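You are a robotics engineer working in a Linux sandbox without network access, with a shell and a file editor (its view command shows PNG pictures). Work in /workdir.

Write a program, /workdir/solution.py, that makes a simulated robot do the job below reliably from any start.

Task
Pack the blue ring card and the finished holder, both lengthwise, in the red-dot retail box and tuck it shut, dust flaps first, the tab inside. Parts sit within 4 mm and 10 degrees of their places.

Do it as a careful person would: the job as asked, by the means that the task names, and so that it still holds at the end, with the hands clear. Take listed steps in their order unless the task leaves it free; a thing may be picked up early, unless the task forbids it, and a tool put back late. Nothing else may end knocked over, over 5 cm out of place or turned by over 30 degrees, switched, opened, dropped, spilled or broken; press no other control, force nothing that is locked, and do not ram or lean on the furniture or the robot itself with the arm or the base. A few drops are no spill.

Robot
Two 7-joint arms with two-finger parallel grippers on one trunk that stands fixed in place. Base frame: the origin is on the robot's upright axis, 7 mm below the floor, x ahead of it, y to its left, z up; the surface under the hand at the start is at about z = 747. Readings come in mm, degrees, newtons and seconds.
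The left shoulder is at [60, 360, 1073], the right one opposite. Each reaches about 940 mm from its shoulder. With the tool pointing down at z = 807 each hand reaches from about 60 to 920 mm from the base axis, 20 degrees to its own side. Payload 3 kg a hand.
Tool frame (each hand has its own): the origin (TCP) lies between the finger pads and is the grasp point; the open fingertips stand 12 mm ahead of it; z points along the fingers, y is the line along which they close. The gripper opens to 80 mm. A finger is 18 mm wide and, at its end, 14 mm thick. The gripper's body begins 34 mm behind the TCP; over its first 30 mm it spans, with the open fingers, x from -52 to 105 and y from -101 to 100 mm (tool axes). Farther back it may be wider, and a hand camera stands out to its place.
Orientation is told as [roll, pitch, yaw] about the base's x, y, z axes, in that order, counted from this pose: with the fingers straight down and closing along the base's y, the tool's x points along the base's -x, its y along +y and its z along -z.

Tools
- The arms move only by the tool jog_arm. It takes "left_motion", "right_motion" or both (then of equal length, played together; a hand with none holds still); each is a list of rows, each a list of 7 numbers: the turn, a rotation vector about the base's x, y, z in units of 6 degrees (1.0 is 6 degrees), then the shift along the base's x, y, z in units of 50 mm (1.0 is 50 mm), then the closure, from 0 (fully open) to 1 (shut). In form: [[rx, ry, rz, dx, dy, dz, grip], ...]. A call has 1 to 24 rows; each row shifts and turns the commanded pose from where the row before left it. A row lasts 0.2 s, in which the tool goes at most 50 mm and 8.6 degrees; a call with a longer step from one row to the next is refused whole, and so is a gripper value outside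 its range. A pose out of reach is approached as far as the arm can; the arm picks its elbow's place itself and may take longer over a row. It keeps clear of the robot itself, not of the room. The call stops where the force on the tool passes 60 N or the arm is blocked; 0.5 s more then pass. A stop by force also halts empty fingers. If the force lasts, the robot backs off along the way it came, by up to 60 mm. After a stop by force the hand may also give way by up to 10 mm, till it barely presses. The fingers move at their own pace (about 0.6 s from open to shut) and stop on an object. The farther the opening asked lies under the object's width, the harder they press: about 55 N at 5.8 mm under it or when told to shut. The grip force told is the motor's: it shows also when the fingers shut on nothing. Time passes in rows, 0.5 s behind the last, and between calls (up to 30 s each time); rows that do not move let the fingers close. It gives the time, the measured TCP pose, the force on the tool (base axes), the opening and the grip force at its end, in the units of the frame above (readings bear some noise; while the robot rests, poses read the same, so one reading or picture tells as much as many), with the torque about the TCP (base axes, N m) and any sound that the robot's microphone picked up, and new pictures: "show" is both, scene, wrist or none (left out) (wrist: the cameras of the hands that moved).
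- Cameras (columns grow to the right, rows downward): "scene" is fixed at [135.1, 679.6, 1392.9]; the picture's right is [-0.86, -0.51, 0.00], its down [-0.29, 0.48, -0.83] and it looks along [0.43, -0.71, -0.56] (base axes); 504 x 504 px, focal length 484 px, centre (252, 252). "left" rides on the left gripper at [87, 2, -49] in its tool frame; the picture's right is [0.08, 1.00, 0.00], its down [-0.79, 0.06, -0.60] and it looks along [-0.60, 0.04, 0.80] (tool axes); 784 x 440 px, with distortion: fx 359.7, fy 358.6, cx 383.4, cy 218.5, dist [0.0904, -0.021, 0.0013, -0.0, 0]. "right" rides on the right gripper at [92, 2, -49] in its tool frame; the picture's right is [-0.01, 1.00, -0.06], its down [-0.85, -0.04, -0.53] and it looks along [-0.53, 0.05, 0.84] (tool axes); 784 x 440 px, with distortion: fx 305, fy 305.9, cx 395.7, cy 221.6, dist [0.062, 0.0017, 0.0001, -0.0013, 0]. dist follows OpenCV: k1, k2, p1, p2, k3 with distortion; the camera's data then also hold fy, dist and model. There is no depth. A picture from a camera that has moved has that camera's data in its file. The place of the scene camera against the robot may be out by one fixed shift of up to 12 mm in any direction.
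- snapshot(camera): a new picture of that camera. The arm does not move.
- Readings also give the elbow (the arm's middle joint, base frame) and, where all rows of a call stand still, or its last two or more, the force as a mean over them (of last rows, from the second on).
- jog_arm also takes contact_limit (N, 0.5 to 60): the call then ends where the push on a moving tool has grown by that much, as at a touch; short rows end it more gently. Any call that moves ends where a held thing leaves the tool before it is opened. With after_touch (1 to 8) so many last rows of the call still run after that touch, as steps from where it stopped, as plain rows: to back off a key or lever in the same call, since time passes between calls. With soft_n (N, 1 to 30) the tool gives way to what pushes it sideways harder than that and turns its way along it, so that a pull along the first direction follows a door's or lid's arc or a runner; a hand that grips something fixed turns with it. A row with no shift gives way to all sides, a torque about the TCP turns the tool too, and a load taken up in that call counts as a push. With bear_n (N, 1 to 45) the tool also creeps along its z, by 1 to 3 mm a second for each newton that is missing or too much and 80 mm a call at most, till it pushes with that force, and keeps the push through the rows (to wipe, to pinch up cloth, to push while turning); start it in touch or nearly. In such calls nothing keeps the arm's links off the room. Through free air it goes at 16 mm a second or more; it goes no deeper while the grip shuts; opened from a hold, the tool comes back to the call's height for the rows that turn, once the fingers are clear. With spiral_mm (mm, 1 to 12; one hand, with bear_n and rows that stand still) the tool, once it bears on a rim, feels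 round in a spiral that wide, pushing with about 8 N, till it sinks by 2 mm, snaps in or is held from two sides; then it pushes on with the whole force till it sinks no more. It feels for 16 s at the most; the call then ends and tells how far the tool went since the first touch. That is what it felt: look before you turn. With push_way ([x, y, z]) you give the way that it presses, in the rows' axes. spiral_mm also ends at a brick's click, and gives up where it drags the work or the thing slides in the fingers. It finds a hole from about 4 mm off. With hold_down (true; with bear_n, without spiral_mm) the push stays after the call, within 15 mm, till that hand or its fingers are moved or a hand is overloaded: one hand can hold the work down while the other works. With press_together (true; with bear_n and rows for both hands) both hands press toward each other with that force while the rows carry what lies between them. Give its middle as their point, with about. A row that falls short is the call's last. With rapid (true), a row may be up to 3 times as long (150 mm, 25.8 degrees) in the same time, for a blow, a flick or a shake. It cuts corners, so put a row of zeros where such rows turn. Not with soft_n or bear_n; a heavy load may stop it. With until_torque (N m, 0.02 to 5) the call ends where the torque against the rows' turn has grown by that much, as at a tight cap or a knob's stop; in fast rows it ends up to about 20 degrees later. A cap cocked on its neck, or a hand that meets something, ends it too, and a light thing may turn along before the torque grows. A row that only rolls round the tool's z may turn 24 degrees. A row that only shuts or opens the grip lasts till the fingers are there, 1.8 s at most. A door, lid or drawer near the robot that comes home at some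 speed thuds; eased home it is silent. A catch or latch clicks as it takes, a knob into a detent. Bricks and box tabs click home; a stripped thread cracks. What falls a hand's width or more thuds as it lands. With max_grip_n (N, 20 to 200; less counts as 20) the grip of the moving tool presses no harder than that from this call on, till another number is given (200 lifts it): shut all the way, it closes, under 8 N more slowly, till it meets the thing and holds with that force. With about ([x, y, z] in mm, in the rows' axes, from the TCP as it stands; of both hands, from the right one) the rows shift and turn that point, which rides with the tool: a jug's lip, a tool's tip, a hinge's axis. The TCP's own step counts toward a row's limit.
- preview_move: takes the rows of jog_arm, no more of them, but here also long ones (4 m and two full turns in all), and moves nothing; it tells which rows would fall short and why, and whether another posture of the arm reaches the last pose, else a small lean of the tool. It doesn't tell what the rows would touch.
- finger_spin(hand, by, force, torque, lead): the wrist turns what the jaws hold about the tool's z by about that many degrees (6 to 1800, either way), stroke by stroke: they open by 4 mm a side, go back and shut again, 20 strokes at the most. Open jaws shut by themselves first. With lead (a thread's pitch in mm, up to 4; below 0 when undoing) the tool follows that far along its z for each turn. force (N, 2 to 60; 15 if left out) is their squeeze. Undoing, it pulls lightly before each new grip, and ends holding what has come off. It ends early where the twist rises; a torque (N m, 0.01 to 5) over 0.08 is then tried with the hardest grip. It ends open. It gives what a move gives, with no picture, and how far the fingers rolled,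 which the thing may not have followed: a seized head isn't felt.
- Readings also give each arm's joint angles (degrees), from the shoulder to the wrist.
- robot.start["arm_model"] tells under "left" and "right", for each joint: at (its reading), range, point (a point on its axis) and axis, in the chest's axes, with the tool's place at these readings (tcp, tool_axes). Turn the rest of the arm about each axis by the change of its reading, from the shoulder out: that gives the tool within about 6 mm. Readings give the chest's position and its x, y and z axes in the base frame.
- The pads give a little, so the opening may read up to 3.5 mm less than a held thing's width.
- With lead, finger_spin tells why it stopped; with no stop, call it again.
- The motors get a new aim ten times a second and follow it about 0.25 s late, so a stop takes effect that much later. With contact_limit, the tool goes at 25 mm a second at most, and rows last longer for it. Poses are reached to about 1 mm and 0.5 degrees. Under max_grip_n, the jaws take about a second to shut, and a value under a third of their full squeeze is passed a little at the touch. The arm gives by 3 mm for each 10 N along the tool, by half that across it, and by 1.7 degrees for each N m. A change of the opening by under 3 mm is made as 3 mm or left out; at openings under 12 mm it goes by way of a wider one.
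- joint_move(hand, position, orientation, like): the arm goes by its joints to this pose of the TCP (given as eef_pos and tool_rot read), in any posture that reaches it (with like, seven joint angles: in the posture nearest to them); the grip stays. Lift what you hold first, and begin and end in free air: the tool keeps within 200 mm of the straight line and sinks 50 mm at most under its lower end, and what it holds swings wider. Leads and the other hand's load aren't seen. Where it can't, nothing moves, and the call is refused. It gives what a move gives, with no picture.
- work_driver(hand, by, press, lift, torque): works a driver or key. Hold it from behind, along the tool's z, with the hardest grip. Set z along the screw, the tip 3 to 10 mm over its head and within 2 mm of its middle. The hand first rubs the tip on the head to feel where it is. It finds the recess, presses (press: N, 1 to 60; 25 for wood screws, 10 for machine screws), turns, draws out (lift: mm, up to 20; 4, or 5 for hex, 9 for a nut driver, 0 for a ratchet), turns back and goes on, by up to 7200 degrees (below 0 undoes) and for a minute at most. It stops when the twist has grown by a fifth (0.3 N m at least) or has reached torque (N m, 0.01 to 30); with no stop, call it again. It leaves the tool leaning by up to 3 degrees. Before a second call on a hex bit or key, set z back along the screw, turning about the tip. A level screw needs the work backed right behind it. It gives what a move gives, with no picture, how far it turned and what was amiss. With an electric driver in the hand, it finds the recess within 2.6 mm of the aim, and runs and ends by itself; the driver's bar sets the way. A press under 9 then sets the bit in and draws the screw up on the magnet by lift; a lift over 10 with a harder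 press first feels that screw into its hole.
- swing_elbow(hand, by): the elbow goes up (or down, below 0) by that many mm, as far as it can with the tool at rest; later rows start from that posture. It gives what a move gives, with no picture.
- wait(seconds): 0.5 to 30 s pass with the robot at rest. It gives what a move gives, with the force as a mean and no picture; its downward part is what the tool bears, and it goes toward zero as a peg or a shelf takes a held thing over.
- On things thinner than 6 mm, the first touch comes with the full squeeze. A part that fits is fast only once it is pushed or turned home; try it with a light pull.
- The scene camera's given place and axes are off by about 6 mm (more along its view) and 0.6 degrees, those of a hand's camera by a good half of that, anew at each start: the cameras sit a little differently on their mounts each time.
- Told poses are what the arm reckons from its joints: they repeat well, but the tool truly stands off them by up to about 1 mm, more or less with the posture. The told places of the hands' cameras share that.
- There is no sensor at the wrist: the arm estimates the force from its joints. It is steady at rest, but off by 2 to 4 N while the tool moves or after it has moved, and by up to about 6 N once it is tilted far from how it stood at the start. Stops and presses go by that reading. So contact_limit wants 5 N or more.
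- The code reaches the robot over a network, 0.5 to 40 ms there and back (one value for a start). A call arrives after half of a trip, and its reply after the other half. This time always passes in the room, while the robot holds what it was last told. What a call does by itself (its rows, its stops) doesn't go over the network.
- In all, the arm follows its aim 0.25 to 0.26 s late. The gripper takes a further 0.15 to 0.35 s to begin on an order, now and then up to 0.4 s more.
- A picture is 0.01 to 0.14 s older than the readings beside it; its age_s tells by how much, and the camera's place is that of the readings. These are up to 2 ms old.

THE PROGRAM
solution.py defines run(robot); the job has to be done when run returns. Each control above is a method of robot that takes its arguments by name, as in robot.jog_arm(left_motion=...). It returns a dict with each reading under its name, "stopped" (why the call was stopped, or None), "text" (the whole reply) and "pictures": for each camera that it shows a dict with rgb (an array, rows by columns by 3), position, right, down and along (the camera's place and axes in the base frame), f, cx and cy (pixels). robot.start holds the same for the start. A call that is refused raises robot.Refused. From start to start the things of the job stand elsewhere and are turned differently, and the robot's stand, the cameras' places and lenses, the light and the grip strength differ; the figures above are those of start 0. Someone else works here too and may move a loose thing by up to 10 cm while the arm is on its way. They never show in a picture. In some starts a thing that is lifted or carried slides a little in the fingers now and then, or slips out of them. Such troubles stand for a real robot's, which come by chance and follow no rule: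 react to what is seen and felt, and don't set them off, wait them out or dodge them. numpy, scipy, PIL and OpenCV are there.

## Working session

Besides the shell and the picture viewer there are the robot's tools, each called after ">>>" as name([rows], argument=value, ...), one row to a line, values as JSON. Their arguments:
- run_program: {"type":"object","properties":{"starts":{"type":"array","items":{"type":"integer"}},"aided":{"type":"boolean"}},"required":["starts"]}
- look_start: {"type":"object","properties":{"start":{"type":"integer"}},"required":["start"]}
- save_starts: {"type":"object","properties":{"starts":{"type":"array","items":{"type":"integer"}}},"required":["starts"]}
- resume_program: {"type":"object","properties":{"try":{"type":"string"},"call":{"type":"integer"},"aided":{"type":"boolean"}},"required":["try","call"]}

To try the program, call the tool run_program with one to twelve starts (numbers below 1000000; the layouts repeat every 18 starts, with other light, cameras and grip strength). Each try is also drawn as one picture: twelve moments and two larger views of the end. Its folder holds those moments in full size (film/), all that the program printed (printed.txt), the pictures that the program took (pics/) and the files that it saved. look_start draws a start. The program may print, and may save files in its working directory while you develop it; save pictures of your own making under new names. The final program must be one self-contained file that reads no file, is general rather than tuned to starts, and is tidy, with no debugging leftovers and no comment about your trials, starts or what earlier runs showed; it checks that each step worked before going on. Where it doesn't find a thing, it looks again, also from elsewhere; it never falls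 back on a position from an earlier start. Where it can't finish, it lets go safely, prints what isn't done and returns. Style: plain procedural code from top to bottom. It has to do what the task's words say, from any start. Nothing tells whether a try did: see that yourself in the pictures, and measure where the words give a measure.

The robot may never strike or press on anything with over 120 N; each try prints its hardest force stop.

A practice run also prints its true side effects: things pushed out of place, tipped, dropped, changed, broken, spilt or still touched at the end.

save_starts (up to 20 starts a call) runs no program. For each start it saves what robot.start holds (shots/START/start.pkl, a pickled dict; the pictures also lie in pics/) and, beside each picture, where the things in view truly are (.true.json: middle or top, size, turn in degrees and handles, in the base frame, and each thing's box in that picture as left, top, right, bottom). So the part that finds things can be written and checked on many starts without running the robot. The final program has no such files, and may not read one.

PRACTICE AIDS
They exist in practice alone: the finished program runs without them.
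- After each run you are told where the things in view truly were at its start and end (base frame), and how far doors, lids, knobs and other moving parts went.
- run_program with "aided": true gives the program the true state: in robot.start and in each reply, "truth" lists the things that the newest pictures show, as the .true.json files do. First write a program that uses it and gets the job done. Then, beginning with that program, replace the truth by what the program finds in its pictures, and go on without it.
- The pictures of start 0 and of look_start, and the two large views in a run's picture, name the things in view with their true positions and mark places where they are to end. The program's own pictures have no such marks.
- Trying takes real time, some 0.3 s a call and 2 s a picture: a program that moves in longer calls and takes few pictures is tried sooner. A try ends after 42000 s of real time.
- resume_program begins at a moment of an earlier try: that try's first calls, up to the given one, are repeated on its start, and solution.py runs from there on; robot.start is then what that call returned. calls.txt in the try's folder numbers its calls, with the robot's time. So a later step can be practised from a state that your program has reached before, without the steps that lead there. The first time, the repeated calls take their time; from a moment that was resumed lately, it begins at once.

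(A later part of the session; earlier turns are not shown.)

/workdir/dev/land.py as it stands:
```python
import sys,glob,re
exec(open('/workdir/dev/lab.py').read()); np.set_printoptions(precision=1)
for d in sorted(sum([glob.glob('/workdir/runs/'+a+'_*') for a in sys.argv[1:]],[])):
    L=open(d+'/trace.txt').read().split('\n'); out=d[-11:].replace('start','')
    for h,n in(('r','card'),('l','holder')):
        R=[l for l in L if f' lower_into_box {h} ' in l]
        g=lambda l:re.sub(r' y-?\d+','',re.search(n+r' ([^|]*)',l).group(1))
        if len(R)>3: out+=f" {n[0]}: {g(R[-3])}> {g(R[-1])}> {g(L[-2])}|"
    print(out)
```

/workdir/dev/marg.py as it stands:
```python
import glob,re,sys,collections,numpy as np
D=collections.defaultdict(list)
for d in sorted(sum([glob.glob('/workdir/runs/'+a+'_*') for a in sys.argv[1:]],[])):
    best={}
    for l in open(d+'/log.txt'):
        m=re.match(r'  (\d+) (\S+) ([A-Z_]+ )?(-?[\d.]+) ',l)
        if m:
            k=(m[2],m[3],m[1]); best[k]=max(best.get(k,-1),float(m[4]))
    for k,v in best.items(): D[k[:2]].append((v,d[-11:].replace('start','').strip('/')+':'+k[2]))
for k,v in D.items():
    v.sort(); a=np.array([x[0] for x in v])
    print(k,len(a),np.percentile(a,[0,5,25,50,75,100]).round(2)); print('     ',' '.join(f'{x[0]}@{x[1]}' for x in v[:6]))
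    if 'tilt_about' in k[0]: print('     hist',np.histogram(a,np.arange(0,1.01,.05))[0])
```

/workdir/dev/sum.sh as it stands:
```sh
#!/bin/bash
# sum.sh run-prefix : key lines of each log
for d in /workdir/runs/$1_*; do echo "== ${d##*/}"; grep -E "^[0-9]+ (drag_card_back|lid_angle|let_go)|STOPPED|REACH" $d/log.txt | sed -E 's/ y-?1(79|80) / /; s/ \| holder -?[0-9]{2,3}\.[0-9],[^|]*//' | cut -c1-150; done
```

>>> run_program(starts=[63,66,67,68,69,70,71,72,73,74,75,76], aided=true)

```text
start 63: the program ran to its end; ended at 397 s after 299 calls; force stops 0; side effects: none; picture: runs/048_start63/film.png
truly, at the start (base frame, mm): ring card middle [415.0, -178.0, 794.0], turned 88.0 degrees; finished holder middle [438.0, 194.0, 773.0], turned -90.0 degrees; red-dot retail box left dust flap middle [533.0, 83.0, 873.0], turned to 92.0 degrees (shut 0.0, open 90.0); red-dot retail box right dust flap middle [534.0, -71.0, 873.0], turned to 92.0 degrees (shut 0.0, open 90.0); red-dot retail box tuck tab middle [547.0, 6.0, 892.0], turned to 20.0 degrees (shut 90.0, open 22.0); red-dot retail box lid middle [546.0, 6.0, 875.0], turned to 100.0 degrees (shut 0.0, open 110.0); green-sealed box middle [634.0, 381.0, 803.0], turned -37.0 degrees; red-dot retail box middle [533.0, 6.0, 806.0], turned -90.0 degrees; red-sealed box middle [671.0, 426.0, 803.0], turned -37.0 degrees; retail box leaflet middle [832.0, -35.0, 868.0], turned -83.0 degrees; packing pallet middle [496.0, 6.0, 760.0], turned -90.0 degrees; blue-sealed box middle [704.0, 473.0, 803.0], turned -37.0 degrees; ribbed foam stand middle [687.0, 450.0, 753.0], turned -37.0 degrees
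truly, at the end (base frame, mm): red-dot retail box right dust flap middle [533.0, -63.0, 864.0], turned to 0.9 degrees (shut 0.0, open 90.0); red-dot retail box lid middle [533.0, 6.0, 865.0], turned to -0.0 degrees (shut 0.0, open 110.0); red-dot retail box middle [532.0, 6.0, 806.0], turned -90.0 degrees; packing pallet middle [496.0, 6.0, 760.0], turned -90.0 degrees; retail box leaflet middle [832.0, -35.0, 868.0], turned -83.0 degrees; green-sealed box middle [634.0, 381.0, 803.0], turned -37.0 degrees
truly, parts that move: red-dot retail box left dust flap turns from 0 (shut) to 90 (open) degrees: 92 at the start, 0 to 92 on the way, 0.9 at the end; red-dot retail box right dust flap turns from 0 (shut) to 90 (open) degrees: 92 at the start, -0 to 92 on the way, 0.9 at the end; red-dot retail box tuck tab turns from 90 (shut) to 22 (open) degrees: 20 at the start, -0 to 120.4 on the way, 87.8 at the end; red-dot retail box lid turns from 0 (shut) to 110 (open) degrees: 100 at the start, -0 to 175 on the way, -0 at the end
The card and the holder are packed, and the box is tucked shut.

start 66: the program ran to its end; ended at 409 s after 300 calls; force stops 0; side effects: none; picture: runs/048_start66/film.png
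truly, at the start (base frame, mm): ring card middle [394.0, -194.0, 792.0], turned 92.0 degrees; finished holder middle [395.0, 196.0, 768.0], turned 162.0 degrees; red-dot retail box tuck tab middle [499.0, 13.0, 895.0], turned to 20.0 degrees (shut 90.0, open 22.0); red-sealed box middle [617.0, 445.0, 798.0], turned -91.0 degrees; red-dot retail box lid middle [499.0, 13.0, 878.0], turned to 100.0 degrees (shut 0.0, open 110.0); green-sealed box middle [559.0, 448.0, 798.0], turned -91.0 degrees; blue-sealed box middle [675.0, 446.0, 798.0], turned -91.0 degrees; orange-sealed box middle [733.0, 442.0, 798.0], turned -91.0 degrees; ribbed foam stand middle [646.0, 446.0, 748.0], turned -91.0 degrees; red-dot retail box middle [485.0, 12.0, 805.0], turned -88.0 degrees; retail box leaflet middle [753.0, 39.0, 864.0], turned -92.0 degrees; packing pallet middle [446.0, 11.0, 757.0], turned -88.0 degrees
truly, at the end (base frame, mm): red-dot retail box right dust flap middle [488.0, -60.0, 866.0], turned to 0.9 degrees (shut 0.0, open 90.0); red-dot retail box lid middle [485.0, 12.0, 867.0], turned to -0.0 degrees (shut 0.0, open 110.0); red-dot retail box middle [484.0, 12.0, 805.0], turned -88.0 degrees; packing pallet middle [446.0, 11.0, 757.0], turned -88.0 degrees; retail box leaflet middle [753.0, 39.0, 864.0], turned -92.0 degrees
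truly, parts that move: red-dot retail box tuck tab turns from 90 (shut) to 22 (open) degrees: 20 at the start, -0 to 117 on the way, 87.9 at the end; red-dot retail box lid turns from 0 (shut) to 110 (open) degrees: 100 at the start, -0 to 175 on the way, -0 at the end; red-dot retail box left dust flap turns from 0 (shut) to 90 (open) degrees: 92 at the start, -0 to 92 on the way, 0.9 at the end; red-dot retail box right dust flap turns from 0 (shut) to 90 (open) degrees: 92 at the start, -0 to 92 on the way, 0.9 at the end
The card and the holder are packed, and the box is tucked shut.

start 67: the program ran to its end; ended at 432 s after 312 calls; force stops 0; side effects: none; picture: runs/048_start67/film.png
truly, at the start (base frame, mm): ring card middle [514.0, -159.0, 793.0], turned 93.0 degrees; finished holder middle [472.0, 236.0, 770.0], turned -173.0 degrees; red-dot retail box right dust flap middle [603.0, -38.0, 872.0], turned to 92.0 degrees (shut 0.0, open 90.0); red-dot retail box left dust flap middle [595.0, 116.0, 872.0], turned to 92.0 degrees (shut 0.0, open 90.0); green-sealed box middle [631.0, 545.0, 801.0], turned -102.0 degrees; red-sealed box middle [687.0, 531.0, 801.0], turned -102.0 degrees; blue-sealed box middle [745.0, 521.0, 801.0], turned -102.0 degrees; red-dot retail box tuck tab middle [612.0, 40.0, 891.0], turned to 20.0 degrees (shut 90.0, open 22.0); red-dot retail box lid middle [611.0, 40.0, 874.0], turned to 100.0 degrees (shut 0.0, open 110.0); orange-sealed box middle [801.0, 507.0, 801.0], turned -102.0 degrees; ribbed foam stand middle [716.0, 527.0, 751.0], turned -102.0 degrees; red-dot retail box middle [599.0, 39.0, 805.0], turned -87.0 degrees
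truly, at the end (base frame, mm): red-dot retail box right dust flap middle [602.0, -29.0, 863.0], turned to 0.9 degrees (shut 0.0, open 90.0); red-dot retail box lid middle [598.0, 39.0, 864.0], turned to -0.0 degrees (shut 0.0, open 110.0); red-dot retail box middle [598.0, 39.0, 805.0], turned -87.0 degrees; packing pallet middle [561.0, 37.0, 759.0], turned -87.0 degrees; retail box leaflet middle [892.0, 47.0, 867.0], turned -83.0 degrees
truly, parts that move: red-dot retail box right dust flap turns from 0 (shut) to 90 (open) degrees: 92 at the start, -0 to 92 on the way, 0.9 at the end; red-dot retail box left dust flap turns from 0 (shut) to 90 (open) degrees: 92 at the start, -0 to 92 on the way, 0.9 at the end; red-dot retail box tuck tab turns from 90 (shut) to 22 (open) degrees: 20 at the start, -0 to 115.6 on the way, 87.8 at the end; red-dot retail box lid turns from 0 (shut) to 110 (open) degrees: 100 at the start, -0 to 175 on the way, -0 at the end
The card and the holder are packed, and the box is tucked shut.

start 68: the program ran to its end; ended at 412 s after 301 calls; force stops 0; side effects: none; picture: runs/048_start68/film.png
truly, at the start (base frame, mm): ring card middle [446.0, -104.0, 795.0], turned 95.0 degrees; finished holder middle [418.0, 283.0, 770.0], turned 154.0 degrees; red-dot retail box left dust flap middle [520.0, 187.0, 877.0], turned to 92.0 degrees (shut 0.0, open 90.0); red-dot retail box right dust flap middle [534.0, 26.0, 877.0], turned to 92.0 degrees (shut 0.0, open 90.0); red-dot retail box tuck tab middle [541.0, 107.0, 897.0], turned to 20.0 degrees (shut 90.0, open 22.0); red-dot retail box lid middle [540.0, 107.0, 880.0], turned to 100.0 degrees (shut 0.0, open 110.0); red-dot retail box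 middle [527.0, 106.0, 807.0], turned -85.0 degrees; packing pallet middle [487.0, 103.0, 759.0], turned -85.0 degrees; green-sealed box middle [606.0, 619.0, 800.0], turned -95.0 degrees; retail box leaflet middle [785.0, 213.0, 866.0], turned -75.0 degrees; red-sealed box middle [664.0, 612.0, 800.0], turned -95.0 degrees
truly, at the end (base frame, mm): red-dot retail box right dust flap middle [533.0, 34.0, 868.0], turned to 0.9 degrees (shut 0.0, open 90.0); red-dot retail box lid middle [527.0, 105.0, 869.0], turned to -0.0 degrees (shut 0.0, open 110.0); red-dot retail box middle [526.0, 105.0, 807.0], turned -85.0 degrees; packing pallet middle [487.0, 103.0, 759.0], turned -85.0 degrees; retail box leaflet middle [785.0, 213.0, 866.0], turned -75.0 degrees
truly, parts that move: red-dot retail box left dust flap turns from 0 (shut) to 90 (open) degrees: 92 at the start, -0 to 92 on the way, 0.9 at the end; red-dot retail box right dust flap turns from 0 (shut) to 90 (open) degrees: 92 at the start, -0 to 92 on the way, 0.9 at the end; red-dot retail box tuck tab turns from 90 (shut) to 22 (open) degrees: 20 at the start, 0.3 to 123.7 on the way, 87.9 at the end; red-dot retail box lid turns from 0 (shut) to 110 (open) degrees: 100 at the start, -0 to 175 on the way, -0 at the end
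The card and the holder are packed, and the box is tucked shut.

start 69: the program ran to its end; ended at 475 s after 351 calls; force stops 0; side effects: none; picture: runs/048_start69/film.png
truly, at the start (base frame, mm): ring card middle [369.0, -146.0, 803.0], turned 89.0 degrees; finished holder middle [377.0, 232.0, 783.0], turned -91.0 degrees; red-dot retail box right dust flap middle [465.0, -33.0, 881.0], turned to 92.0 degrees (shut 0.0, open 90.0); red-dot retail box tuck tab middle [480.0, 43.0, 900.0], turned to 20.0 degrees (shut 90.0, open 22.0); blue-sealed box middle [640.0, 488.0, 812.0], turned -124.0 degrees; red-sealed box middle [591.0, 519.0, 812.0], turned -124.0 degrees; red-dot retail box lid middle [479.0, 43.0, 884.0], turned to 100.0 degrees (shut 0.0, open 110.0); orange-sealed box middle [687.0, 454.0, 812.0], turned -124.0 degrees; red-dot retail box left dust flap middle [468.0, 120.0, 881.0], turned to 92.0 degrees (shut 0.0, open 90.0); green-sealed box middle [544.0, 553.0, 812.0], turned -124.0 degrees; ribbed foam stand middle [616.0, 504.0, 763.0], turned -124.0 degrees; red-dot retail box middle [466.0, 43.0, 815.0], turned -91.0 degrees; retail box leaflet middle [720.0, 114.0, 878.0], turned -92.0 degrees; packing pallet middle [429.0, 44.0, 770.0], turned -91.0 degrees
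truly, at the end (base frame, mm): red-dot retail box lid middle [466.0, 42.0, 874.0], turned to -0.0 degrees (shut 0.0, open 110.0); red-dot retail box tuck tab middle [456.0, 43.0, 868.0], turned to 87.8 degrees (shut 90.0, open 22.0); red-dot retail box middle [465.0, 42.0, 815.0], turned -91.0 degrees; packing pallet middle [429.0, 44.0, 770.0], turned -91.0 degrees; retail box leaflet middle [720.0, 114.0, 878.0], turned -92.0 degrees
truly, parts that move: red-dot retail box right dust flap turns from 0 (shut) to 90 (open) degrees: 92 at the start, -0 to 92 on the way, 0.8 at the end; red-dot retail box tuck tab turns from 90 (shut) to 22 (open) degrees: 20 at the start, -0 to 114.8 on the way, 87.8 at the end; red-dot retail box lid turns from 0 (shut) to 110 (open) degrees: 100 at the start, -0 to 175 on the way, -0 at the end; red-dot retail box left dust flap turns from 0 (shut) to 90 (open) degrees: 92 at the start, -0 to 92 on the way, 0.8 at the end
The card and the holder are packed, and the box is tucked shut.

start 70: the program ran to its end; ended at 396 s after 300 calls; force stops 0; side effects: none; picture: runs/048_start70/film.png
truly, at the start (base frame, mm): ring card middle [466.0, -146.0, 805.0], turned 92.0 degrees; finished holder middle [453.0, 222.0, 782.0], turned 180.0 degrees; red-dot retail box left dust flap middle [549.0, 130.0, 884.0], turned to 92.0 degrees (shut 0.0, open 90.0); red-dot retail box right dust flap middle [556.0, -25.0, 884.0], turned to 92.0 degrees (shut 0.0, open 90.0); red-dot retail box tuck tab middle [566.0, 53.0, 904.0], turned to 20.0 degrees (shut 90.0, open 22.0); red-dot retail box lid middle [565.0, 53.0, 887.0], turned to 100.0 degrees (shut 0.0, open 110.0); red-sealed box middle [704.0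, 493.0, 812.0], turned -126.0 degrees; red-dot retail box middle [552.0, 52.0, 817.0], turned -88.0 degrees; green-sealed box middle [659.0, 529.0, 812.0], turned -126.0 degrees; blue-sealed box middle [752.0, 461.0, 812.0], turned -126.0 degrees; retail box leaflet middle [807.0, -7.0, 879.0], turned -93.0 degrees; orange-sealed box middle [797.0, 425.0, 812.0], turned -126.0 degrees; ribbed foam stand middle [728.0, 478.0, 763.0], turned -126.0 degrees; packing pallet middle [514.0, 51.0, 771.0], turned -88.0 degrees
truly, at the end (base frame, mm): red-dot retail box lid middle [552.0, 53.0, 877.0], turned to -0.0 degrees (shut 0.0, open 110.0); red-dot retail box middle [551.0, 52.0, 817.0], turned -88.0 degrees; packing pallet middle [514.0, 51.0, 771.0], turned -88.0 degrees; retail box leaflet middle [807.0, -7.0, 879.0], turned -93.0 degrees
truly, parts that move: red-dot retail box left dust flap turns from 0 (shut) to 90 (open) degrees: 92 at the start, -0 to 92 on the way, 0.8 at the end; red-dot retail box right dust flap turns from 0 (shut) to 90 (open) degrees: 92 at the start, -0 to 92 on the way, 0.8 at the end; red-dot retail box tuck tab turns from 90 (shut) to 22 (open) degrees: 20 at the start, -0 to 121.7 on the way, 87.8 at the end; red-dot retail box lid turns from 0 (shut) to 110 (open) degrees: 100 at the start, -0 to 175 on the way, -0 at the end
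solution.py:780: UserWarning: Gimbal lock detected. Setting third angle to zero since it is not possible to uniquely determine all angles.
  _, angle, support = tilt_about_hinge(views, model, hinge, 0, 80, (0, 2, 0))
The card and the holder are packed, and the box is tucked shut.

start 71: the program ran to its end; ended at 438 s after 318 calls; force stops 0; side effects: none; picture: runs/048_start71/film.png
truly, at the start (base frame, mm): ring card middle [411.0, -168.0, 804.0], turned 96.0 degrees; finished holder middle [379.0, 211.0, 781.0], turned 46.0 degrees; red-dot retail box left dust flap middle [476.0, 108.0, 882.0], turned to 92.0 degrees (shut 0.0, open 90.0); red-dot retail box tuck tab middle [497.0, 33.0, 901.0], turned to 20.0 degrees (shut 90.0, open 22.0); red-dot retail box lid middle [496.0, 33.0, 885.0], turned to 100.0 degrees (shut 0.0, open 110.0); red-dot retail box right dust flap middle [492.0, -44.0, 882.0], turned to 92.0 degrees (shut 0.0, open 90.0); red-sealed box middle [545.0, 493.0, 814.0], turned -105.0 degrees; green-sealed box middle [489.0, 509.0, 814.0], turned -105.0 degrees; blue-sealed box middle [601.0, 480.0, 814.0], turned -105.0 degrees; red-dot retail box middle [483.0, 32.0, 816.0], turned -84.0 degrees; orange-sealed box middle [657.0, 463.0, 814.0], turned -105.0 degrees; retail box leaflet middle [757.0, 21.0, 879.0], turned -84.0 degrees; ribbed foam stand middle [573.0, 487.0, 763.0], turned -105.0 degrees; packing pallet middle [446.0, 28.0, 771.0], turned -84.0 degrees
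truly, at the end (base frame, mm): red-dot retail box right dust flap middle [491.0, -35.0, 874.0], turned to 0.8 degrees (shut 0.0, open 90.0); red-dot retail box lid middle [484.0, 32.0, 875.0], turned to -0.0 degrees (shut 0.0, open 110.0); red-dot retail box tuck tab middle [474.0, 31.0, 869.0], turned to 87.7 degrees (shut 90.0, open 22.0); red-dot retail box middle [483.0, 32.0, 816.0], turned -84.0 degrees; packing pallet middle [447.0, 28.0, 771.0], turned -84.0 degrees; retail box leaflet middle [757.0, 21.0, 879.0], turned -84.0 degrees
truly, parts that move: red-dot retail box left dust flap turns from 0 (shut) to 90 (open) degrees: 92 at the start, -0 to 92 on the way, 0.8 at the end; red-dot retail box tuck tab turns from 90 (shut) to 22 (open) degrees: 20 at the start, -0 to 116.3 on the way, 87.7 at the end; red-dot retail box lid turns from 0 (shut) to 110 (open) degrees: 100 at the start, -0 to 175 on the way, -0 at the end; red-dot retail box right dust flap turns from 0 (shut) to 90 (open) degrees: 92 at the start, -0 to 92 on the way, 0.8 at the end
The card and the holder are packed, and the box is tucked shut.

start 72: the program ran to its end; ended at 405 s after 299 calls; force stops 0; side effects: none; picture: runs/048_start72/film.png
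truly, at the start (base frame, mm): ring card middle [456.0, -157.0, 808.0], turned 90.0 degrees; finished holder middle [442.0, 236.0, 784.0], turned -142.0 degrees; red-dot retail box left dust flap middle [553.0, 126.0, 890.0], turned to 92.0 degrees (shut 0.0, open 90.0); red-dot retail box right dust flap middle [554.0, -35.0, 890.0], turned to 92.0 degrees (shut 0.0, open 90.0); red-dot retail box tuck tab middle [567.0, 45.0, 910.0], turned to 20.0 degrees (shut 90.0, open 22.0); red-dot retail box lid middle [567.0, 45.0, 893.0], turned to 100.0 degrees (shut 0.0, open 110.0); red-dot retail box middle [553.0, 45.0, 820.0], turned -90.0 degrees; packing pallet middle [514.0, 45.0, 772.0], turned -90.0 degrees; retail box leaflet middle [845.0, 101.0, 879.0], turned -103.0 degrees; red-sealed box middle [731.0, 515.0, 814.0], turned -139.0 degrees; blue-sealed box middle [771.0, 473.0, 814.0], turned -139.0 degrees; orange-sealed box middle [807.0, 428.0, 814.0], turned -139.0 degrees; green-sealed box middle [694.0, 560.0, 814.0], turned -139.0 degrees; ribbed foam stand middle [752.0, 495.0, 764.0], turned -139.0 degrees
truly, at the end (base frame, mm): red-dot retail box right dust flap middle [553.0, -26.0, 881.0], turned to 0.9 degrees (shut 0.0, open 90.0); red-dot retail box lid middle [553.0, 45.0, 882.0], turned to -0.0 degrees (shut 0.0, open 110.0); red-dot retail box tuck tab middle [542.0, 45.0, 876.0], turned to 87.9 degrees (shut 90.0, open 22.0); red-dot retail box middle [552.0, 45.0, 820.0], turned -90.0 degrees; packing pallet middle [514.0, 45.0, 772.0], turned -90.0 degrees; retail box leaflet middle [845.0, 101.0, 879.0], turned -103.0 degrees
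truly, parts that move: red-dot retail box left dust flap turns from 0 (shut) to 90 (open) degrees: 92 at the start, -0 to 92 on the way, 0.9 at the end; red-dot retail box right dust flap turns from 0 (shut) to 90 (open) degrees: 92 at the start, -0 to 92 on the way, 0.9 at the end; red-dot retail box tuck tab turns from 90 (shut) to 22 (open) degrees: 20 at the start, -0 to 120.7 on the way, 87.9 at the end; red-dot retail box lid turns from 0 (shut) to 110 (open) degrees: 100 at the start, -0 to 175 on the way, -0 at the end
The card and the holder are packed, and the box is tucked shut.

start 73: the program ran to its end; ended at 458 s after 333 calls; force stops 0; side effects: none; picture: runs/048_start73/film.png
truly, at the start (base frame, mm): ring card middle [414.0, -111.0, 794.0], turned 85.0 degrees; finished holder middle [443.0, 254.0, 771.0], turned 19.0 degrees; red-dot retail box left dust flap middle [532.0, 146.0, 872.0], turned to 92.0 degrees (shut 0.0, open 90.0); red-dot retail box tuck tab middle [538.0, 69.0, 891.0], turned to 20.0 degrees (shut 90.0, open 22.0); red-dot retail box lid middle [537.0, 69.0, 875.0], turned to 100.0 degrees (shut 0.0, open 110.0); red-dot retail box middle [524.0, 70.0, 806.0], turned -95.0 degrees; green-sealed box middle [614.0, 495.0, 804.0], turned -85.0 degrees; retail box leaflet middle [806.0, 43.0, 869.0], turned -99.0 degrees; red-sealed box middle [672.0, 498.0, 804.0], turned -85.0 degrees; packing pallet middle [487.0, 74.0, 761.0], turned -95.0 degrees; blue-sealed box middle [729.0, 506.0, 804.0], turned -85.0 degrees; ribbed foam stand middle [701.0, 503.0, 753.0], turned -85.0 degrees; orange-sealed box middle [787.0, 509.0, 804.0], turned -85.0 degrees
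truly, at the end (base frame, mm): red-dot retail box lid middle [524.0, 71.0, 865.0], turned to -0.0 degrees (shut 0.0, open 110.0); red-dot retail box tuck tab middle [514.0, 72.0, 858.0], turned to 87.8 degrees (shut 90.0, open 22.0); red-dot retail box middle [524.0, 71.0, 806.0], turned -95.0 degrees; packing pallet middle [487.0, 74.0, 761.0], turned -95.0 degrees; retail box leaflet middle [806.0, 43.0, 869.0], turned -99.0 degrees
truly, parts that move: red-dot retail box left dust flap turns from 0 (shut) to 90 (open) degrees: 92 at the start, 0.4 to 92 on the way, 0.9 at the end; red-dot retail box tuck tab turns from 90 (shut) to 22 (open) degrees: 20 at the start, -0 to 119.2 on the way, 87.8 at the end; red-dot retail box lid turns from 0 (shut) to 110 (open) degrees: 100 at the start, -0 to 175 on the way, -0 at the end; red-dot retail box right dust flap turns from 0 (shut) to 90 (open) degrees: 92 at the start, 0.2 to 92 on the way, 0.9 at the end
The card and the holder are packed, and the box is tucked shut.

start 74: the program ran to its end; ended at 397 s after 299 calls; force stops 0; side effects: none; picture: runs/048_start74/film.png
truly, at the start (base frame, mm): ring card middle [427.0, -253.0, 811.0], turned 88.0 degrees; finished holder middle [419.0, 149.0, 786.0], turned 7.0 degrees; red-dot retail box right dust flap middle [531.0, -134.0, 894.0], turned to 92.0 degrees (shut 0.0, open 90.0); red-dot retail box left dust flap middle [537.0, 30.0, 894.0], turned to 92.0 degrees (shut 0.0, open 90.0); red-dot retail box tuck tab middle [548.0, -52.0, 915.0], turned to 20.0 degrees (shut 90.0, open 22.0); red-dot retail box lid middle [547.0, -52.0, 897.0], turned to 100.0 degrees (shut 0.0, open 110.0); green-sealed box middle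 [663.0, 443.0, 816.0], turned -108.0 degrees; red-dot retail box middle [534.0, -52.0, 823.0], turned -92.0 degrees; red-sealed box middle [718.0, 424.0, 816.0], turned -108.0 degrees; blue-sealed box middle [774.0, 408.0, 816.0], turned -108.0 degrees; packing pallet middle [494.0, -51.0, 775.0], turned -92.0 degrees; orange-sealed box middle [828.0, 389.0, 816.0], turned -108.0 degrees; ribbed foam stand middle [746.0, 417.0, 766.0], turned -108.0 degrees; retail box leaflet middle [829.0, -66.0, 881.0], turned -101.0 degrees
truly, at the end (base frame, mm): red-dot retail box right dust flap middle [531.0, -125.0, 885.0], turned to 0.9 degrees (shut 0.0, open 90.0); red-dot retail box lid middle [534.0, -53.0, 886.0], turned to -0.0 degrees (shut 0.0, open 110.0); red-dot retail box middle [533.0, -52.0, 823.0], turned -92.0 degrees; packing pallet middle [494.0, -51.0, 775.0], turned -92.0 degrees; retail box leaflet middle [829.0, -66.0, 881.0], turned -101.0 degrees
truly, parts that move: red-dot retail box right dust flap turns from 0 (shut) to 90 (open) degrees: 92 at the start, -0 to 92 on the way, 0.9 at the end; red-dot retail box left dust flap turns from 0 (shut) to 90 (open) degrees: 92 at the start, -0 to 92 on the way, 0.9 at the end; red-dot retail box tuck tab turns from 90 (shut) to 22 (open) degrees: 20 at the start, -0 to 120.3 on the way, 87.9 at the end; red-dot retail box lid turns from 0 (shut) to 110 (open) degrees: 100 at the start, -0 to 175 on the way, -0 at the end; export carton right bottom flap turns from 90 (shut) to 0 (open) degrees: -0 at the start, -0 to -0 on the way, -0 at the end
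The card and the holder are packed, and the box is tucked shut.

start 75: the program ran to its end; ended at 400 s after 300 calls; force stops 0; side effects: none; picture: runs/048_start75/film.png
truly, at the start (base frame, mm): ring card middle [398.0, -226.0, 799.0], turned 93.0 degrees; finished holder middle [365.0, 147.0, 776.0], turned 171.0 degrees; red-dot retail box left dust flap middle [481.0, 50.0, 878.0], turned to 92.0 degrees (shut 0.0, open 90.0); red-dot retail box tuck tab middle [498.0, -27.0, 898.0], turned to 20.0 degrees (shut 90.0, open 22.0); red-dot retail box lid middle [497.0, -27.0, 881.0], turned to 100.0 degrees (shut 0.0, open 110.0); red-dot retail box right dust flap middle [488.0, -105.0, 878.0], turned to 92.0 degrees (shut 0.0, open 90.0); red-dot retail box middle [484.0, -28.0, 811.0], turned -87.0 degrees; packing pallet middle [447.0, -29.0, 765.0], turned -87.0 degrees; green-sealed box middle [624.0, 380.0, 808.0], turned -47.0 degrees; retail box leaflet middle [736.0, -140.0, 873.0], turned -85.0 degrees; red-sealed box middle [667.0, 418.0, 808.0], turned -47.0 degrees
truly, at the end (base frame, mm): red-dot retail box right dust flap middle [487.0, -97.0, 870.0], turned to 0.8 degrees (shut 0.0, open 90.0); red-dot retail box lid middle [484.0, -28.0, 871.0], turned to -0.0 degrees (shut 0.0, open 110.0); red-dot retail box middle [484.0, -28.0, 811.0], turned -87.0 degrees; retail box leaflet middle [736.0, -140.0, 873.0], turned -85.0 degrees; packing pallet middle [447.0, -29.0, 765.0], turned -87.0 degrees
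truly, parts that move: red-dot retail box left dust flap turns from 0 (shut) to 90 (open) degrees: 92 at the start, -0 to 92 on the way, 0.8 at the end; red-dot retail box tuck tab turns from 90 (shut) to 22 (open) degrees: 20 at the start, -0 to 117.9 on the way, 87.8 at the end; red-dot retail box lid turns from 0 (shut) to 110 (open) degrees: 100 at the start, -0 to 175 on the way, -0 at the end; red-dot retail box right dust flap turns from 0 (shut) to 90 (open) degrees: 92 at the start, -0 to 92 on the way, 0.8 at the end; export carton right bottom flap turns from 90 (shut) to 0 (open) degrees: -0 at the start, -0 to -0 on the way, -0 at the end
The card and the holder are packed, and the box is tucked shut.

start 76: the program ran to its end; ended at 405 s after 300 calls; force stops 0; side effects: none; picture: runs/048_start76/film.png
truly, at the start (base frame, mm): ring card middle [454.0, -299.0, 809.0], turned 85.0 degrees; finished holder middle [478.0, 83.0, 784.0], turned 171.0 degrees; red-dot retail box right dust flap middle [564.0, -187.0, 891.0], turned to 92.0 degrees (shut 0.0, open 90.0); red-dot retail box left dust flap middle [580.0, -26.0, 891.0], turned to 92.0 degrees (shut 0.0, open 90.0); red-dot retail box tuck tab middle [586.0, -108.0, 912.0], turned to 20.0 degrees (shut 90.0, open 22.0); red-dot retail box lid middle [585.0, -108.0, 894.0], turned to 100.0 degrees (shut 0.0, open 110.0); red-dot retail box middle [572.0, -107.0, 821.0], turned -95.0 degrees; packing pallet middle [532.0, -103.0, 773.0], turned -95.0 degrees
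truly, at the end (base frame, mm): red-dot retail box lid middle [572.0, -106.0, 884.0], turned to -0.0 degrees (shut 0.0, open 110.0); red-dot retail box middle [571.0, -106.0, 821.0], turned -95.0 degrees; packing pallet middle [532.0, -103.0, 773.0], turned -95.0 degrees; retail box leaflet middle [857.0, -105.0, 880.0], turned -107.0 degrees
truly, parts that move: red-dot retail box right dust flap turns from 0 (shut) to 90 (open) degrees: 92 at the start, -0 to 92 on the way, 0.9 at the end; red-dot retail box left dust flap turns from 0 (shut) to 90 (open) degrees: 92 at the start, -0 to 92 on the way, 0.9 at the end; red-dot retail box tuck tab turns from 90 (shut) to 22 (open) degrees: 20 at the start, -0 to 115.1 on the way, 88 at the end; red-dot retail box lid turns from 0 (shut) to 110 (open) degrees: 100 at the start, -0 to 175 on the way, -0 at the end
The card and the holder are packed, and the box is tucked shut.
```

```bash
cd /workdir && python dev/land.py 048 | cut -c1-220; dev/sum.sh 048 | grep -v -E "lid_angle|let_go|==" | cut -c1-220 | head -60; python dev/marg.py 048 | grep -v '^  '
```

```text
048_63 c: 6.0,0.0,44 t0 h-0 > 6.0,0.0,-9 t0 h-0 > 8.0,0.0,-9 t0 h-0 | h: 0.0,1.0,54 t90 h10 > -4.0,0.0,-32 t98 h7 > -1.0,1.0,-32 t90 h7 |
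048_66 c: 6.0,-1.2,45 t0 h1 > 6.9,-3.3,-10 t0 h0 > 7.9,-3.3,-10 t0 h0 | h: -1.0,1.0,55 t90 h12 > -1.0,0.0,-34 t91 h9 > -1.0,0.0,-34 t91 h9 |
048_67 c: 6.0,0.7,44 t0 h2 > -1.0,-0.9,-10 t9 h-0 > 6.0,-0.3,-9 t0 h1 | h: 0.0,0.0,53 t90 h10 > 0.1,1.0,-33 t91 h8 > 0.0,0.0,-33 t90 h8 |
048_68 c: 6.0,-0.5,45 t0 h-1 > 6.0,-0.5,-9 t0 h0 > 0.0,0.0,-10 t10 h-1 | h: 0.1,1.0,54 t90 h12 > -3.0,0.3,-34 t91 h8 > -5.0,0.4,-34 t96 h8 |
048_69 c: 6.0,0.1,45 t0 h1 > 5.0,-0.9,-9 t1 h-0 > 8.0,-1.8,-9 t0 h-0 | h: -3.0,-0.1,54 t90 h12 > -3.0,-0.1,-31 t91 h7 > -0.0,1.0,-31 t91 h7 |
048_70 c: 5.9,-1.3,45 t0 h0 > 6.9,-1.3,-9 t1 h0 > 7.0,-0.3,-9 t0 h0 | h: 0.0,1.0,53 t90 h10 > 0.0,1.0,-32 t91 h8 > 0.1,2.0,-32 t91 h8 |
048_71 c: 4.0,-0.4,45 t0 h-0 > 3.0,-0.3,-9 t1 h1 > 5.0,-0.5,-9 t0 h1 | h: 0.1,1.0,53 t90 h10 > -3.9,1.4,-32 t91 h8 > -3.9,1.4,-32 t91 h8 |
048_72 c: 8.0,-0.0,45 t0 h1 > 7.0,-0.0,-9 t0 h1 > 9.0,-0.0,-9 t0 h1 | h: -1.0,1.0,57 t90 h12 > -1.0,0.0,-33 t91 h8 > -1.0,0.0,-33 t90 h8 |
048_73 c: 6.1,-0.5,43 t0 h1 > 2.0,0.2,-9 t2 h1 > 4.9,1.4,-9 t0 h-0 | h: -3.2,1.7,54 t90 h10 > -3.2,1.7,-32 t91 h8 > -3.2,1.7,-32 t90 h8 |
048_74 c: 7.0,0.2,46 t0 h0 > 7.0,-0.8,-9 t0 h0 > 7.0,-0.8,-9 t0 h0 | h: -1.1,2.0,55 t90 h11 > -1.1,2.0,-34 t91 h8 > -1.0,1.0,-34 t91 h8 |
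048_75 c: 6.0,-0.3,46 t0 h0 > 7.0,-0.3,-9 t1 h0 > 6.0,-0.3,-9 t0 h-1 | h: -0.9,3.0,53 t90 h11 > -2.0,1.1,-32 t91 h7 > -2.0,1.1,-32 t91 h7 |
048_76 c: 6.1,-0.5,45 t0 h1 > 7.0,0.6,-9 t0 h0 > 7.0,0.6,-9 t0 h0 | h: -1.1,0.9,56 t90 h11 > -1.1,0.9,-34 t91 h8 > -0.1,1.0,-34 t90 h8 |
205 drag_card_back 6.1 box t0 | card 6.0,-0.3,-9 t0 h1| L91 R91 lid 138 tab 12
STOPPED 143 stopped in row 9 (right hand): the force on the tool changed by as much as was asked; the commanded pose now lies on the row's line, as fa
211 drag_card_back 7.9 box t0 | card 6.0,-0.6,-9 t2 h1| L91 R83 lid 138 tab 12
203 drag_card_back -7.9 box t0 | card -2.0,-0.2,-9 t7 h-0| L90 R91 lid 137 tab 12
215 drag_card_back 3.3 box t0 | card 3.9,1.3,-9 t0 h-0| L90 R90 lid 137 tab 12
226 drag_card_back 4.2 box t0 | card 3.9,1.3,-9 t0 h-0| L90 R90 lid 137 tab 12
('find_box', 'BOX ') 12 [0.6  0.63 0.68 0.72 0.8  0.85]
('find_box', 'PALLET ') 12 [0.82 0.82 0.84 0.85 0.86 0.92]
('measure_box<bend_lid_back', 'BOX ') 24 [0.79 0.81 0.83 0.85 0.88 0.98]
('tilt_about_hinge<bend_lid_back', 'TAB_INSIDE ') 12 [0.74 0.74 0.94 0.98 1.   1.  ]
('fit_standing<find_part', 'CARD ') 12 [0.84 0.91 0.98 0.99 0.99 0.99]
('fit_standing<measure_standing', 'CARD ') 12 [0.74 0.75 0.78 0.78 0.82 0.96]
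('pick<pack', 'CARD_EDGE ') 12 [0.86 0.87 0.92 0.92 0.95 0.96]
('measure_held<bring_over_box', 'BOX_FRONT ') 30 [0.68 0.68 0.71 0.75 0.88 0.93]
('measure_held<bring_over_box', 'CARD_FACE ') 13 [1. 1. 1. 1. 1. 1.]
('measure_box<pack', 'BOX ') 24 [0.81 0.82 0.83 0.85 0.88 0.92]
('measure_box', 'BOX ') 36 [0.79 0.81 0.84 0.85 0.87 0.92]
('fit_standing<find_part', None) 12 [0.76 0.83 0.91 0.98 1.   1.  ]
('fit_standing<measure_standing', None) 12 [0.86 0.86 0.94 0.96 0.97 0.98]
('pick<pack', 'HOLDER_TOP ') 12 [0.63 0.68 0.92 0.96 0.99 1.  ]
('measure_held<bring_over_box', None) 17 [0.84 0.85 0.87 0.88 0.89 0.9 ]
('tilt_about_hinge<fold_flap', None) 12 [0.76 0.83 0.97 0.98 0.99 1.  ]
('tilt_about_hinge<fold_flap', 'FLAP ') 12 [0.69 0.69 0.7  0.94 0.97 1.  ]
('tilt_about_hinge<find_tab', 'TAB_TIP ') 13 [0.97 0.98 0.99 1.   1.   1.  ]
('tilt_about_hinge<lid_angle', 'LID ') 28 [0.66 0.7  0.86 0.96 0.98 1.  ]
```

```bash
cd /workdir; cat dev/st.sh; tail -75 runs/048_start68/trace.txt | grep -E "steady|release|tuck|press|stand_lid|let_go" | sed 's/#.*//' | cut -c1-230
```

```text
#!/bin/bash
# state changes from the holder's drop on
awk '/lower_into_box l/{f=1} f' /workdir/runs/$1/trace.txt | sed -E 's/^([0-9]+) [0-9.]+ ([a-z_]+) . .*box (t[0-9]+) \| card ([^ ]+ t[0-9]+).*holder ([^ ]+ t[0-9]+).*(lid -?[0-9]+).*/\1 \2 \3 c \4 h \5 \6/' | awk '{k=$3 $6 $9; if(k!=p) print; p=k} END{print}' | cut -c1-90
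241 319.8 steady_box r [537.8 -35.1 926.8] [  0.7 -60.2  94.3] 45.1 [-2.2  5.2 -0.3] box t0 | card 6.0,-0.5,-9 t0 y-180 h0 | holder -3.0,0.3,-34 t91 y0 h8 | L41 R41 lid 139 tab 12   
242 320.8 steady_box r [536.3 -10.3 861.8] [  0.8 -60.2  94.2] 45.1 [-1.6  2.7 -0.3] box t0 | card 6.0,-0.5,-9 t0 y-180 h0 | holder -3.0,0.3,-34 t91 y0 h8 | L41 R41 lid 139 tab 12   
243 322.5 steady_box r [533.2  26.3 842.8] [  0.8 -60.1  94.1] 45.1 [-0.7  2.6  0.4] box t0 | card 6.0,-0.5,-9 t0 y-180 h0 | holder -3.0,0.3,-34 t91 y0 h8 | L41 R41 lid 139 tab 12   
244 323.4 steady_box r [532.   25.5 843.8] [ -0.3 -60.   95.6] 45.1 [0.3 3.3 0.1] box t0 | card 6.0,-0.5,-9 t0 y-180 h0 | holder -3.0,0.3,-34 t91 y0 h8 | L41 R41 lid 139 tab 12   
245 325.4 steady_box r [532.   25.5 843.8] [ -0.3 -60.   95.6] 25.9 [0.5 3.3 0.2] box t0 | card 6.0,-0.5,-9 t0 y-180 h0 | holder -3.0,0.3,-34 t91 y0 h8 | L41 R41 lid 138 tab 12   
246 326.1 steady_box r [539.6  26.3 843.7] [ 10.  -59.7  86.9] 26.2 [-5.6  3.   1.4] box t4 | card 7.1,0.4,-10 t5 y-180 h0 | holder -4.0,0.4,-34 t86 y0 h8 | L42 R42 lid 138 tab 12   
247 329.2 steady_box r [536.4  26.5 844.5] [  5.1 -59.8  90.7] 25.9 [-1.6  2.2  0.8] box t2 | card 7.0,-0.6,-9 t3 y-180 h0 | holder -3.0,0.3,-33 t88 y0 h8 | L42 R42 lid 138 tab 12   
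257 339.2 stand_lid_up l [552.1 108.6 928.4] [ -2.5   0.1 -85. ] 56.3 [ 1.5 -1.5  0.2] box t2 | card 7.0,-0.6,-9 t2 y-180 h0 | holder -3.0,0.3,-33 t88 y0 h8 | L42 R42 lid 137 tab 13   
258 344.5 stand_lid_up l [525.5 106.  897.3] [ -2.6   0.1 -85. ] 56.3 [ 1.1 -1.4  0.4] box t2 | card 7.0,-0.6,-9 t2 y-180 h0 | holder -3.0,0.3,-33 t88 y0 h8 | L42 R42 lid 92 tab 18   
259 346.6 stand_lid_up l [526.5 106.7 929.6] [ -2.6   0.1 -85. ] 56.3 [ 0.2 -2.9  0.2] box t2 | card 7.0,-0.6,-9 t2 y-180 h0 | holder -3.0,0.3,-33 t88 y0 h8 | L42 R42 lid 93 tab 18   
269 353.7 tuck_tab l [574.8 109.9 929.6] [ -2.5   0.1 -85. ] 56.3 [ 2.2 -0.4  1.2] box t2 | card 7.0,-0.6,-9 t2 y-180 h0 | holder -3.0,0.3,-33 t88 y0 h8 | L42 R42 lid 95 tab 18   
270 354.9 tuck_tab l [574.8 110.1 916.1] [ -2.6   0.1 -85. ] 56.3 [ 0.6 -1.2  2.7] box t2 | card 7.0,-0.6,-9 t2 y-180 h0 | holder -3.0,0.3,-33 t88 y0 h8 | L42 R42 lid 96 tab 18   
271 355.8 tuck_tab l [575.  111.1 917.2] [ -2.5   0.1 -85. ] 56.3 [0.9 0.2 2.2] box t2 | card 7.0,-0.6,-9 t2 y-180 h0 | holder -3.0,0.3,-33 t88 y0 h8 | L42 R42 lid 96 tab 18   
272 361.1 tuck_tab l [557.9 108.7 891.8] [ -2.7   0.1 -85. ] 56.3 [-2.1 -1.6  3.6] box t3 | card 7.0,-0.6,-9 t4 y-180 h0 | holder -4.0,0.4,-33 t87 y0 h9 | L23 R23 lid 61 tab 124 thud  
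273 364.1 tuck_tab l [552.1 107.8 880.2] [ -2.8   0.1 -85.1] 56.6 [-1.7  0.8  3.7] box t3 | card 8.0,-0.7,-9 t3 y-180 h0 | holder -4.0,0.4,-33 t87 y0 h9 | L13 R13 lid 23 tab 111   
274 367.2 tuck_tab l [542.5 107.1 882.1] [ -2.5   0.1 -85. ] 56.3 [ 1.8 -1.6 -1.6] box t2 | card 8.1,0.3,-9 t2 y-180 h0 | holder -3.0,0.3,-33 t88 y0 h8 | L13 R13 lid 22 tab 103   
275 369.3 tuck_tab l [536.8 106.3 924.4] [ -2.5   0.1 -85. ] 56.3 [ 2.5 -2.4  0.2] box t2 | card 8.1,0.3,-9 t2 y-180 h0 | holder -3.0,0.3,-33 t88 y0 h8 | L12 R12 lid 22 tab 103   
282 375.3 press_lid l [559.4 108.6 894.2] [ -2.6   0.1 -85.1] 56.3 [ 1.1 -0.6  1.3] box t2 | card 8.1,0.3,-9 t2 y-180 h0 | holder -3.0,0.3,-33 t88 y0 h8 | L12 R12 lid 21 tab 103   
283 379.9 press_lid l [557.  108.3 881.2] [ -2.7   0.1 -85. ] 56.3 [2.  0.2 7.3] box t2 | card 8.1,0.3,-9 t2 y-180 h0 | holder -3.0,0.3,-33 t88 y0 h8 | L1 R1 lid -0 tab 88 thud  
284 381.2 press_lid l [556.8 108.3 882.9] [ -2.6   0.1 -85. ] 56.3 [ 3.2 -0.9  1.9] box t2 | card 8.1,0.3,-9 t2 y-180 h0 | holder -3.0,0.3,-33 t88 y0 h8 | L1 R1 lid -0 tab 88   
285 382.9 press_lid l [560.8 109.  924.3] [ -2.5   0.1 -85.1] 56.3 [ 2.2 -1.9  0.5] box t2 | card 8.1,0.3,-9 t2 y-180 h0 | holder -3.0,0.3,-33 t88 y0 h8 | L1 R1 lid -0 tab 88   
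292 390.2 release_box r [537.9  26.5 844.7] [  7.4 -59.5  88.9] 25.9 [-3.3  3.  -0.5] box t3 | card 8.0,-0.7,-9 t3 y-180 h0 | holder -4.1,-0.6,-33 t87 y0 h9 | L1 R1 lid -0 tab 88   
293 391.3 release_box r [537.9  26.5 844.7] [  7.4 -59.6  88.9] 29.8 [-3.2  2.9 -0.6] box t2 | card 3.1,0.7,-9 t3 y-180 h0 | holder -3.0,0.3,-33 t88 y0 h8 | L1 R1 lid -0 tab 88   
294 396.6 release_box r [533.6  26.1 844.3] [  2.1 -60.   93.5] 29.8 [-2.6  2.4  1.3] box t0 | card 0.0,0.0,-10 t10 y-180 h-1 | holder -5.0,0.4,-34 t96 y-1 h8 | L1 R1 lid -0 tab 88   
295 399.2 release_box r [531.5  26.5 844.2] [  0.2 -59.7  95.1] 29.8 [-2.6  2.2  1. ] box t0 | card 0.0,0.0,-10 t10 y-180 h-1 | holder -5.0,0.4,-34 t96 y-1 h8 | L1 R1 lid -0 tab 88   
296 400.9 release_box r [531.5  26.4 844.1] [ -0.1 -60.2  95.4] 44.8 [-3.3  1.8  1. ] box t0 | card 0.0,0.0,-10 t10 y-180 h-1 | holder -5.0,0.4,-34 t96 y-1 h8 | L1 R1 lid -0 tab 88   
297 403.0 release_box r [536.  -34.3 927.7] [  0.  -60.1  95.2] 44.8 [-1.5  3.5 -1.4] box t0 | card 0.0,0.0,-10 t10 y-180 h-1 | holder -5.0,0.4,-34 t96 y-1 h8 | L1 R1 lid -0 tab 88   
299 407.3 let_go l [ 568.6  122.6 1050.8] [ -2.5   0.1 -85. ] 68.2 [1.7 0.2 0. ] box t0 | card 0.0,0.0,-10 t10 y-180 h-1 | holder -5.0,0.4,-34 t96 y-1 h8 | L1 R1 lid -0 tab 88   
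301 411.6 let_go r [ 540.5  -78.4 1012.6] [ -0.1 -60.2  95.3] 57.0 [-1.8  3.9 -1.9] box t0 | card 0.0,0.0,-10 t10 y-180 h-1 | holder -5.0,0.4,-34 t96 y-1 h8 | L1 R1 lid -0 tab 88   
```

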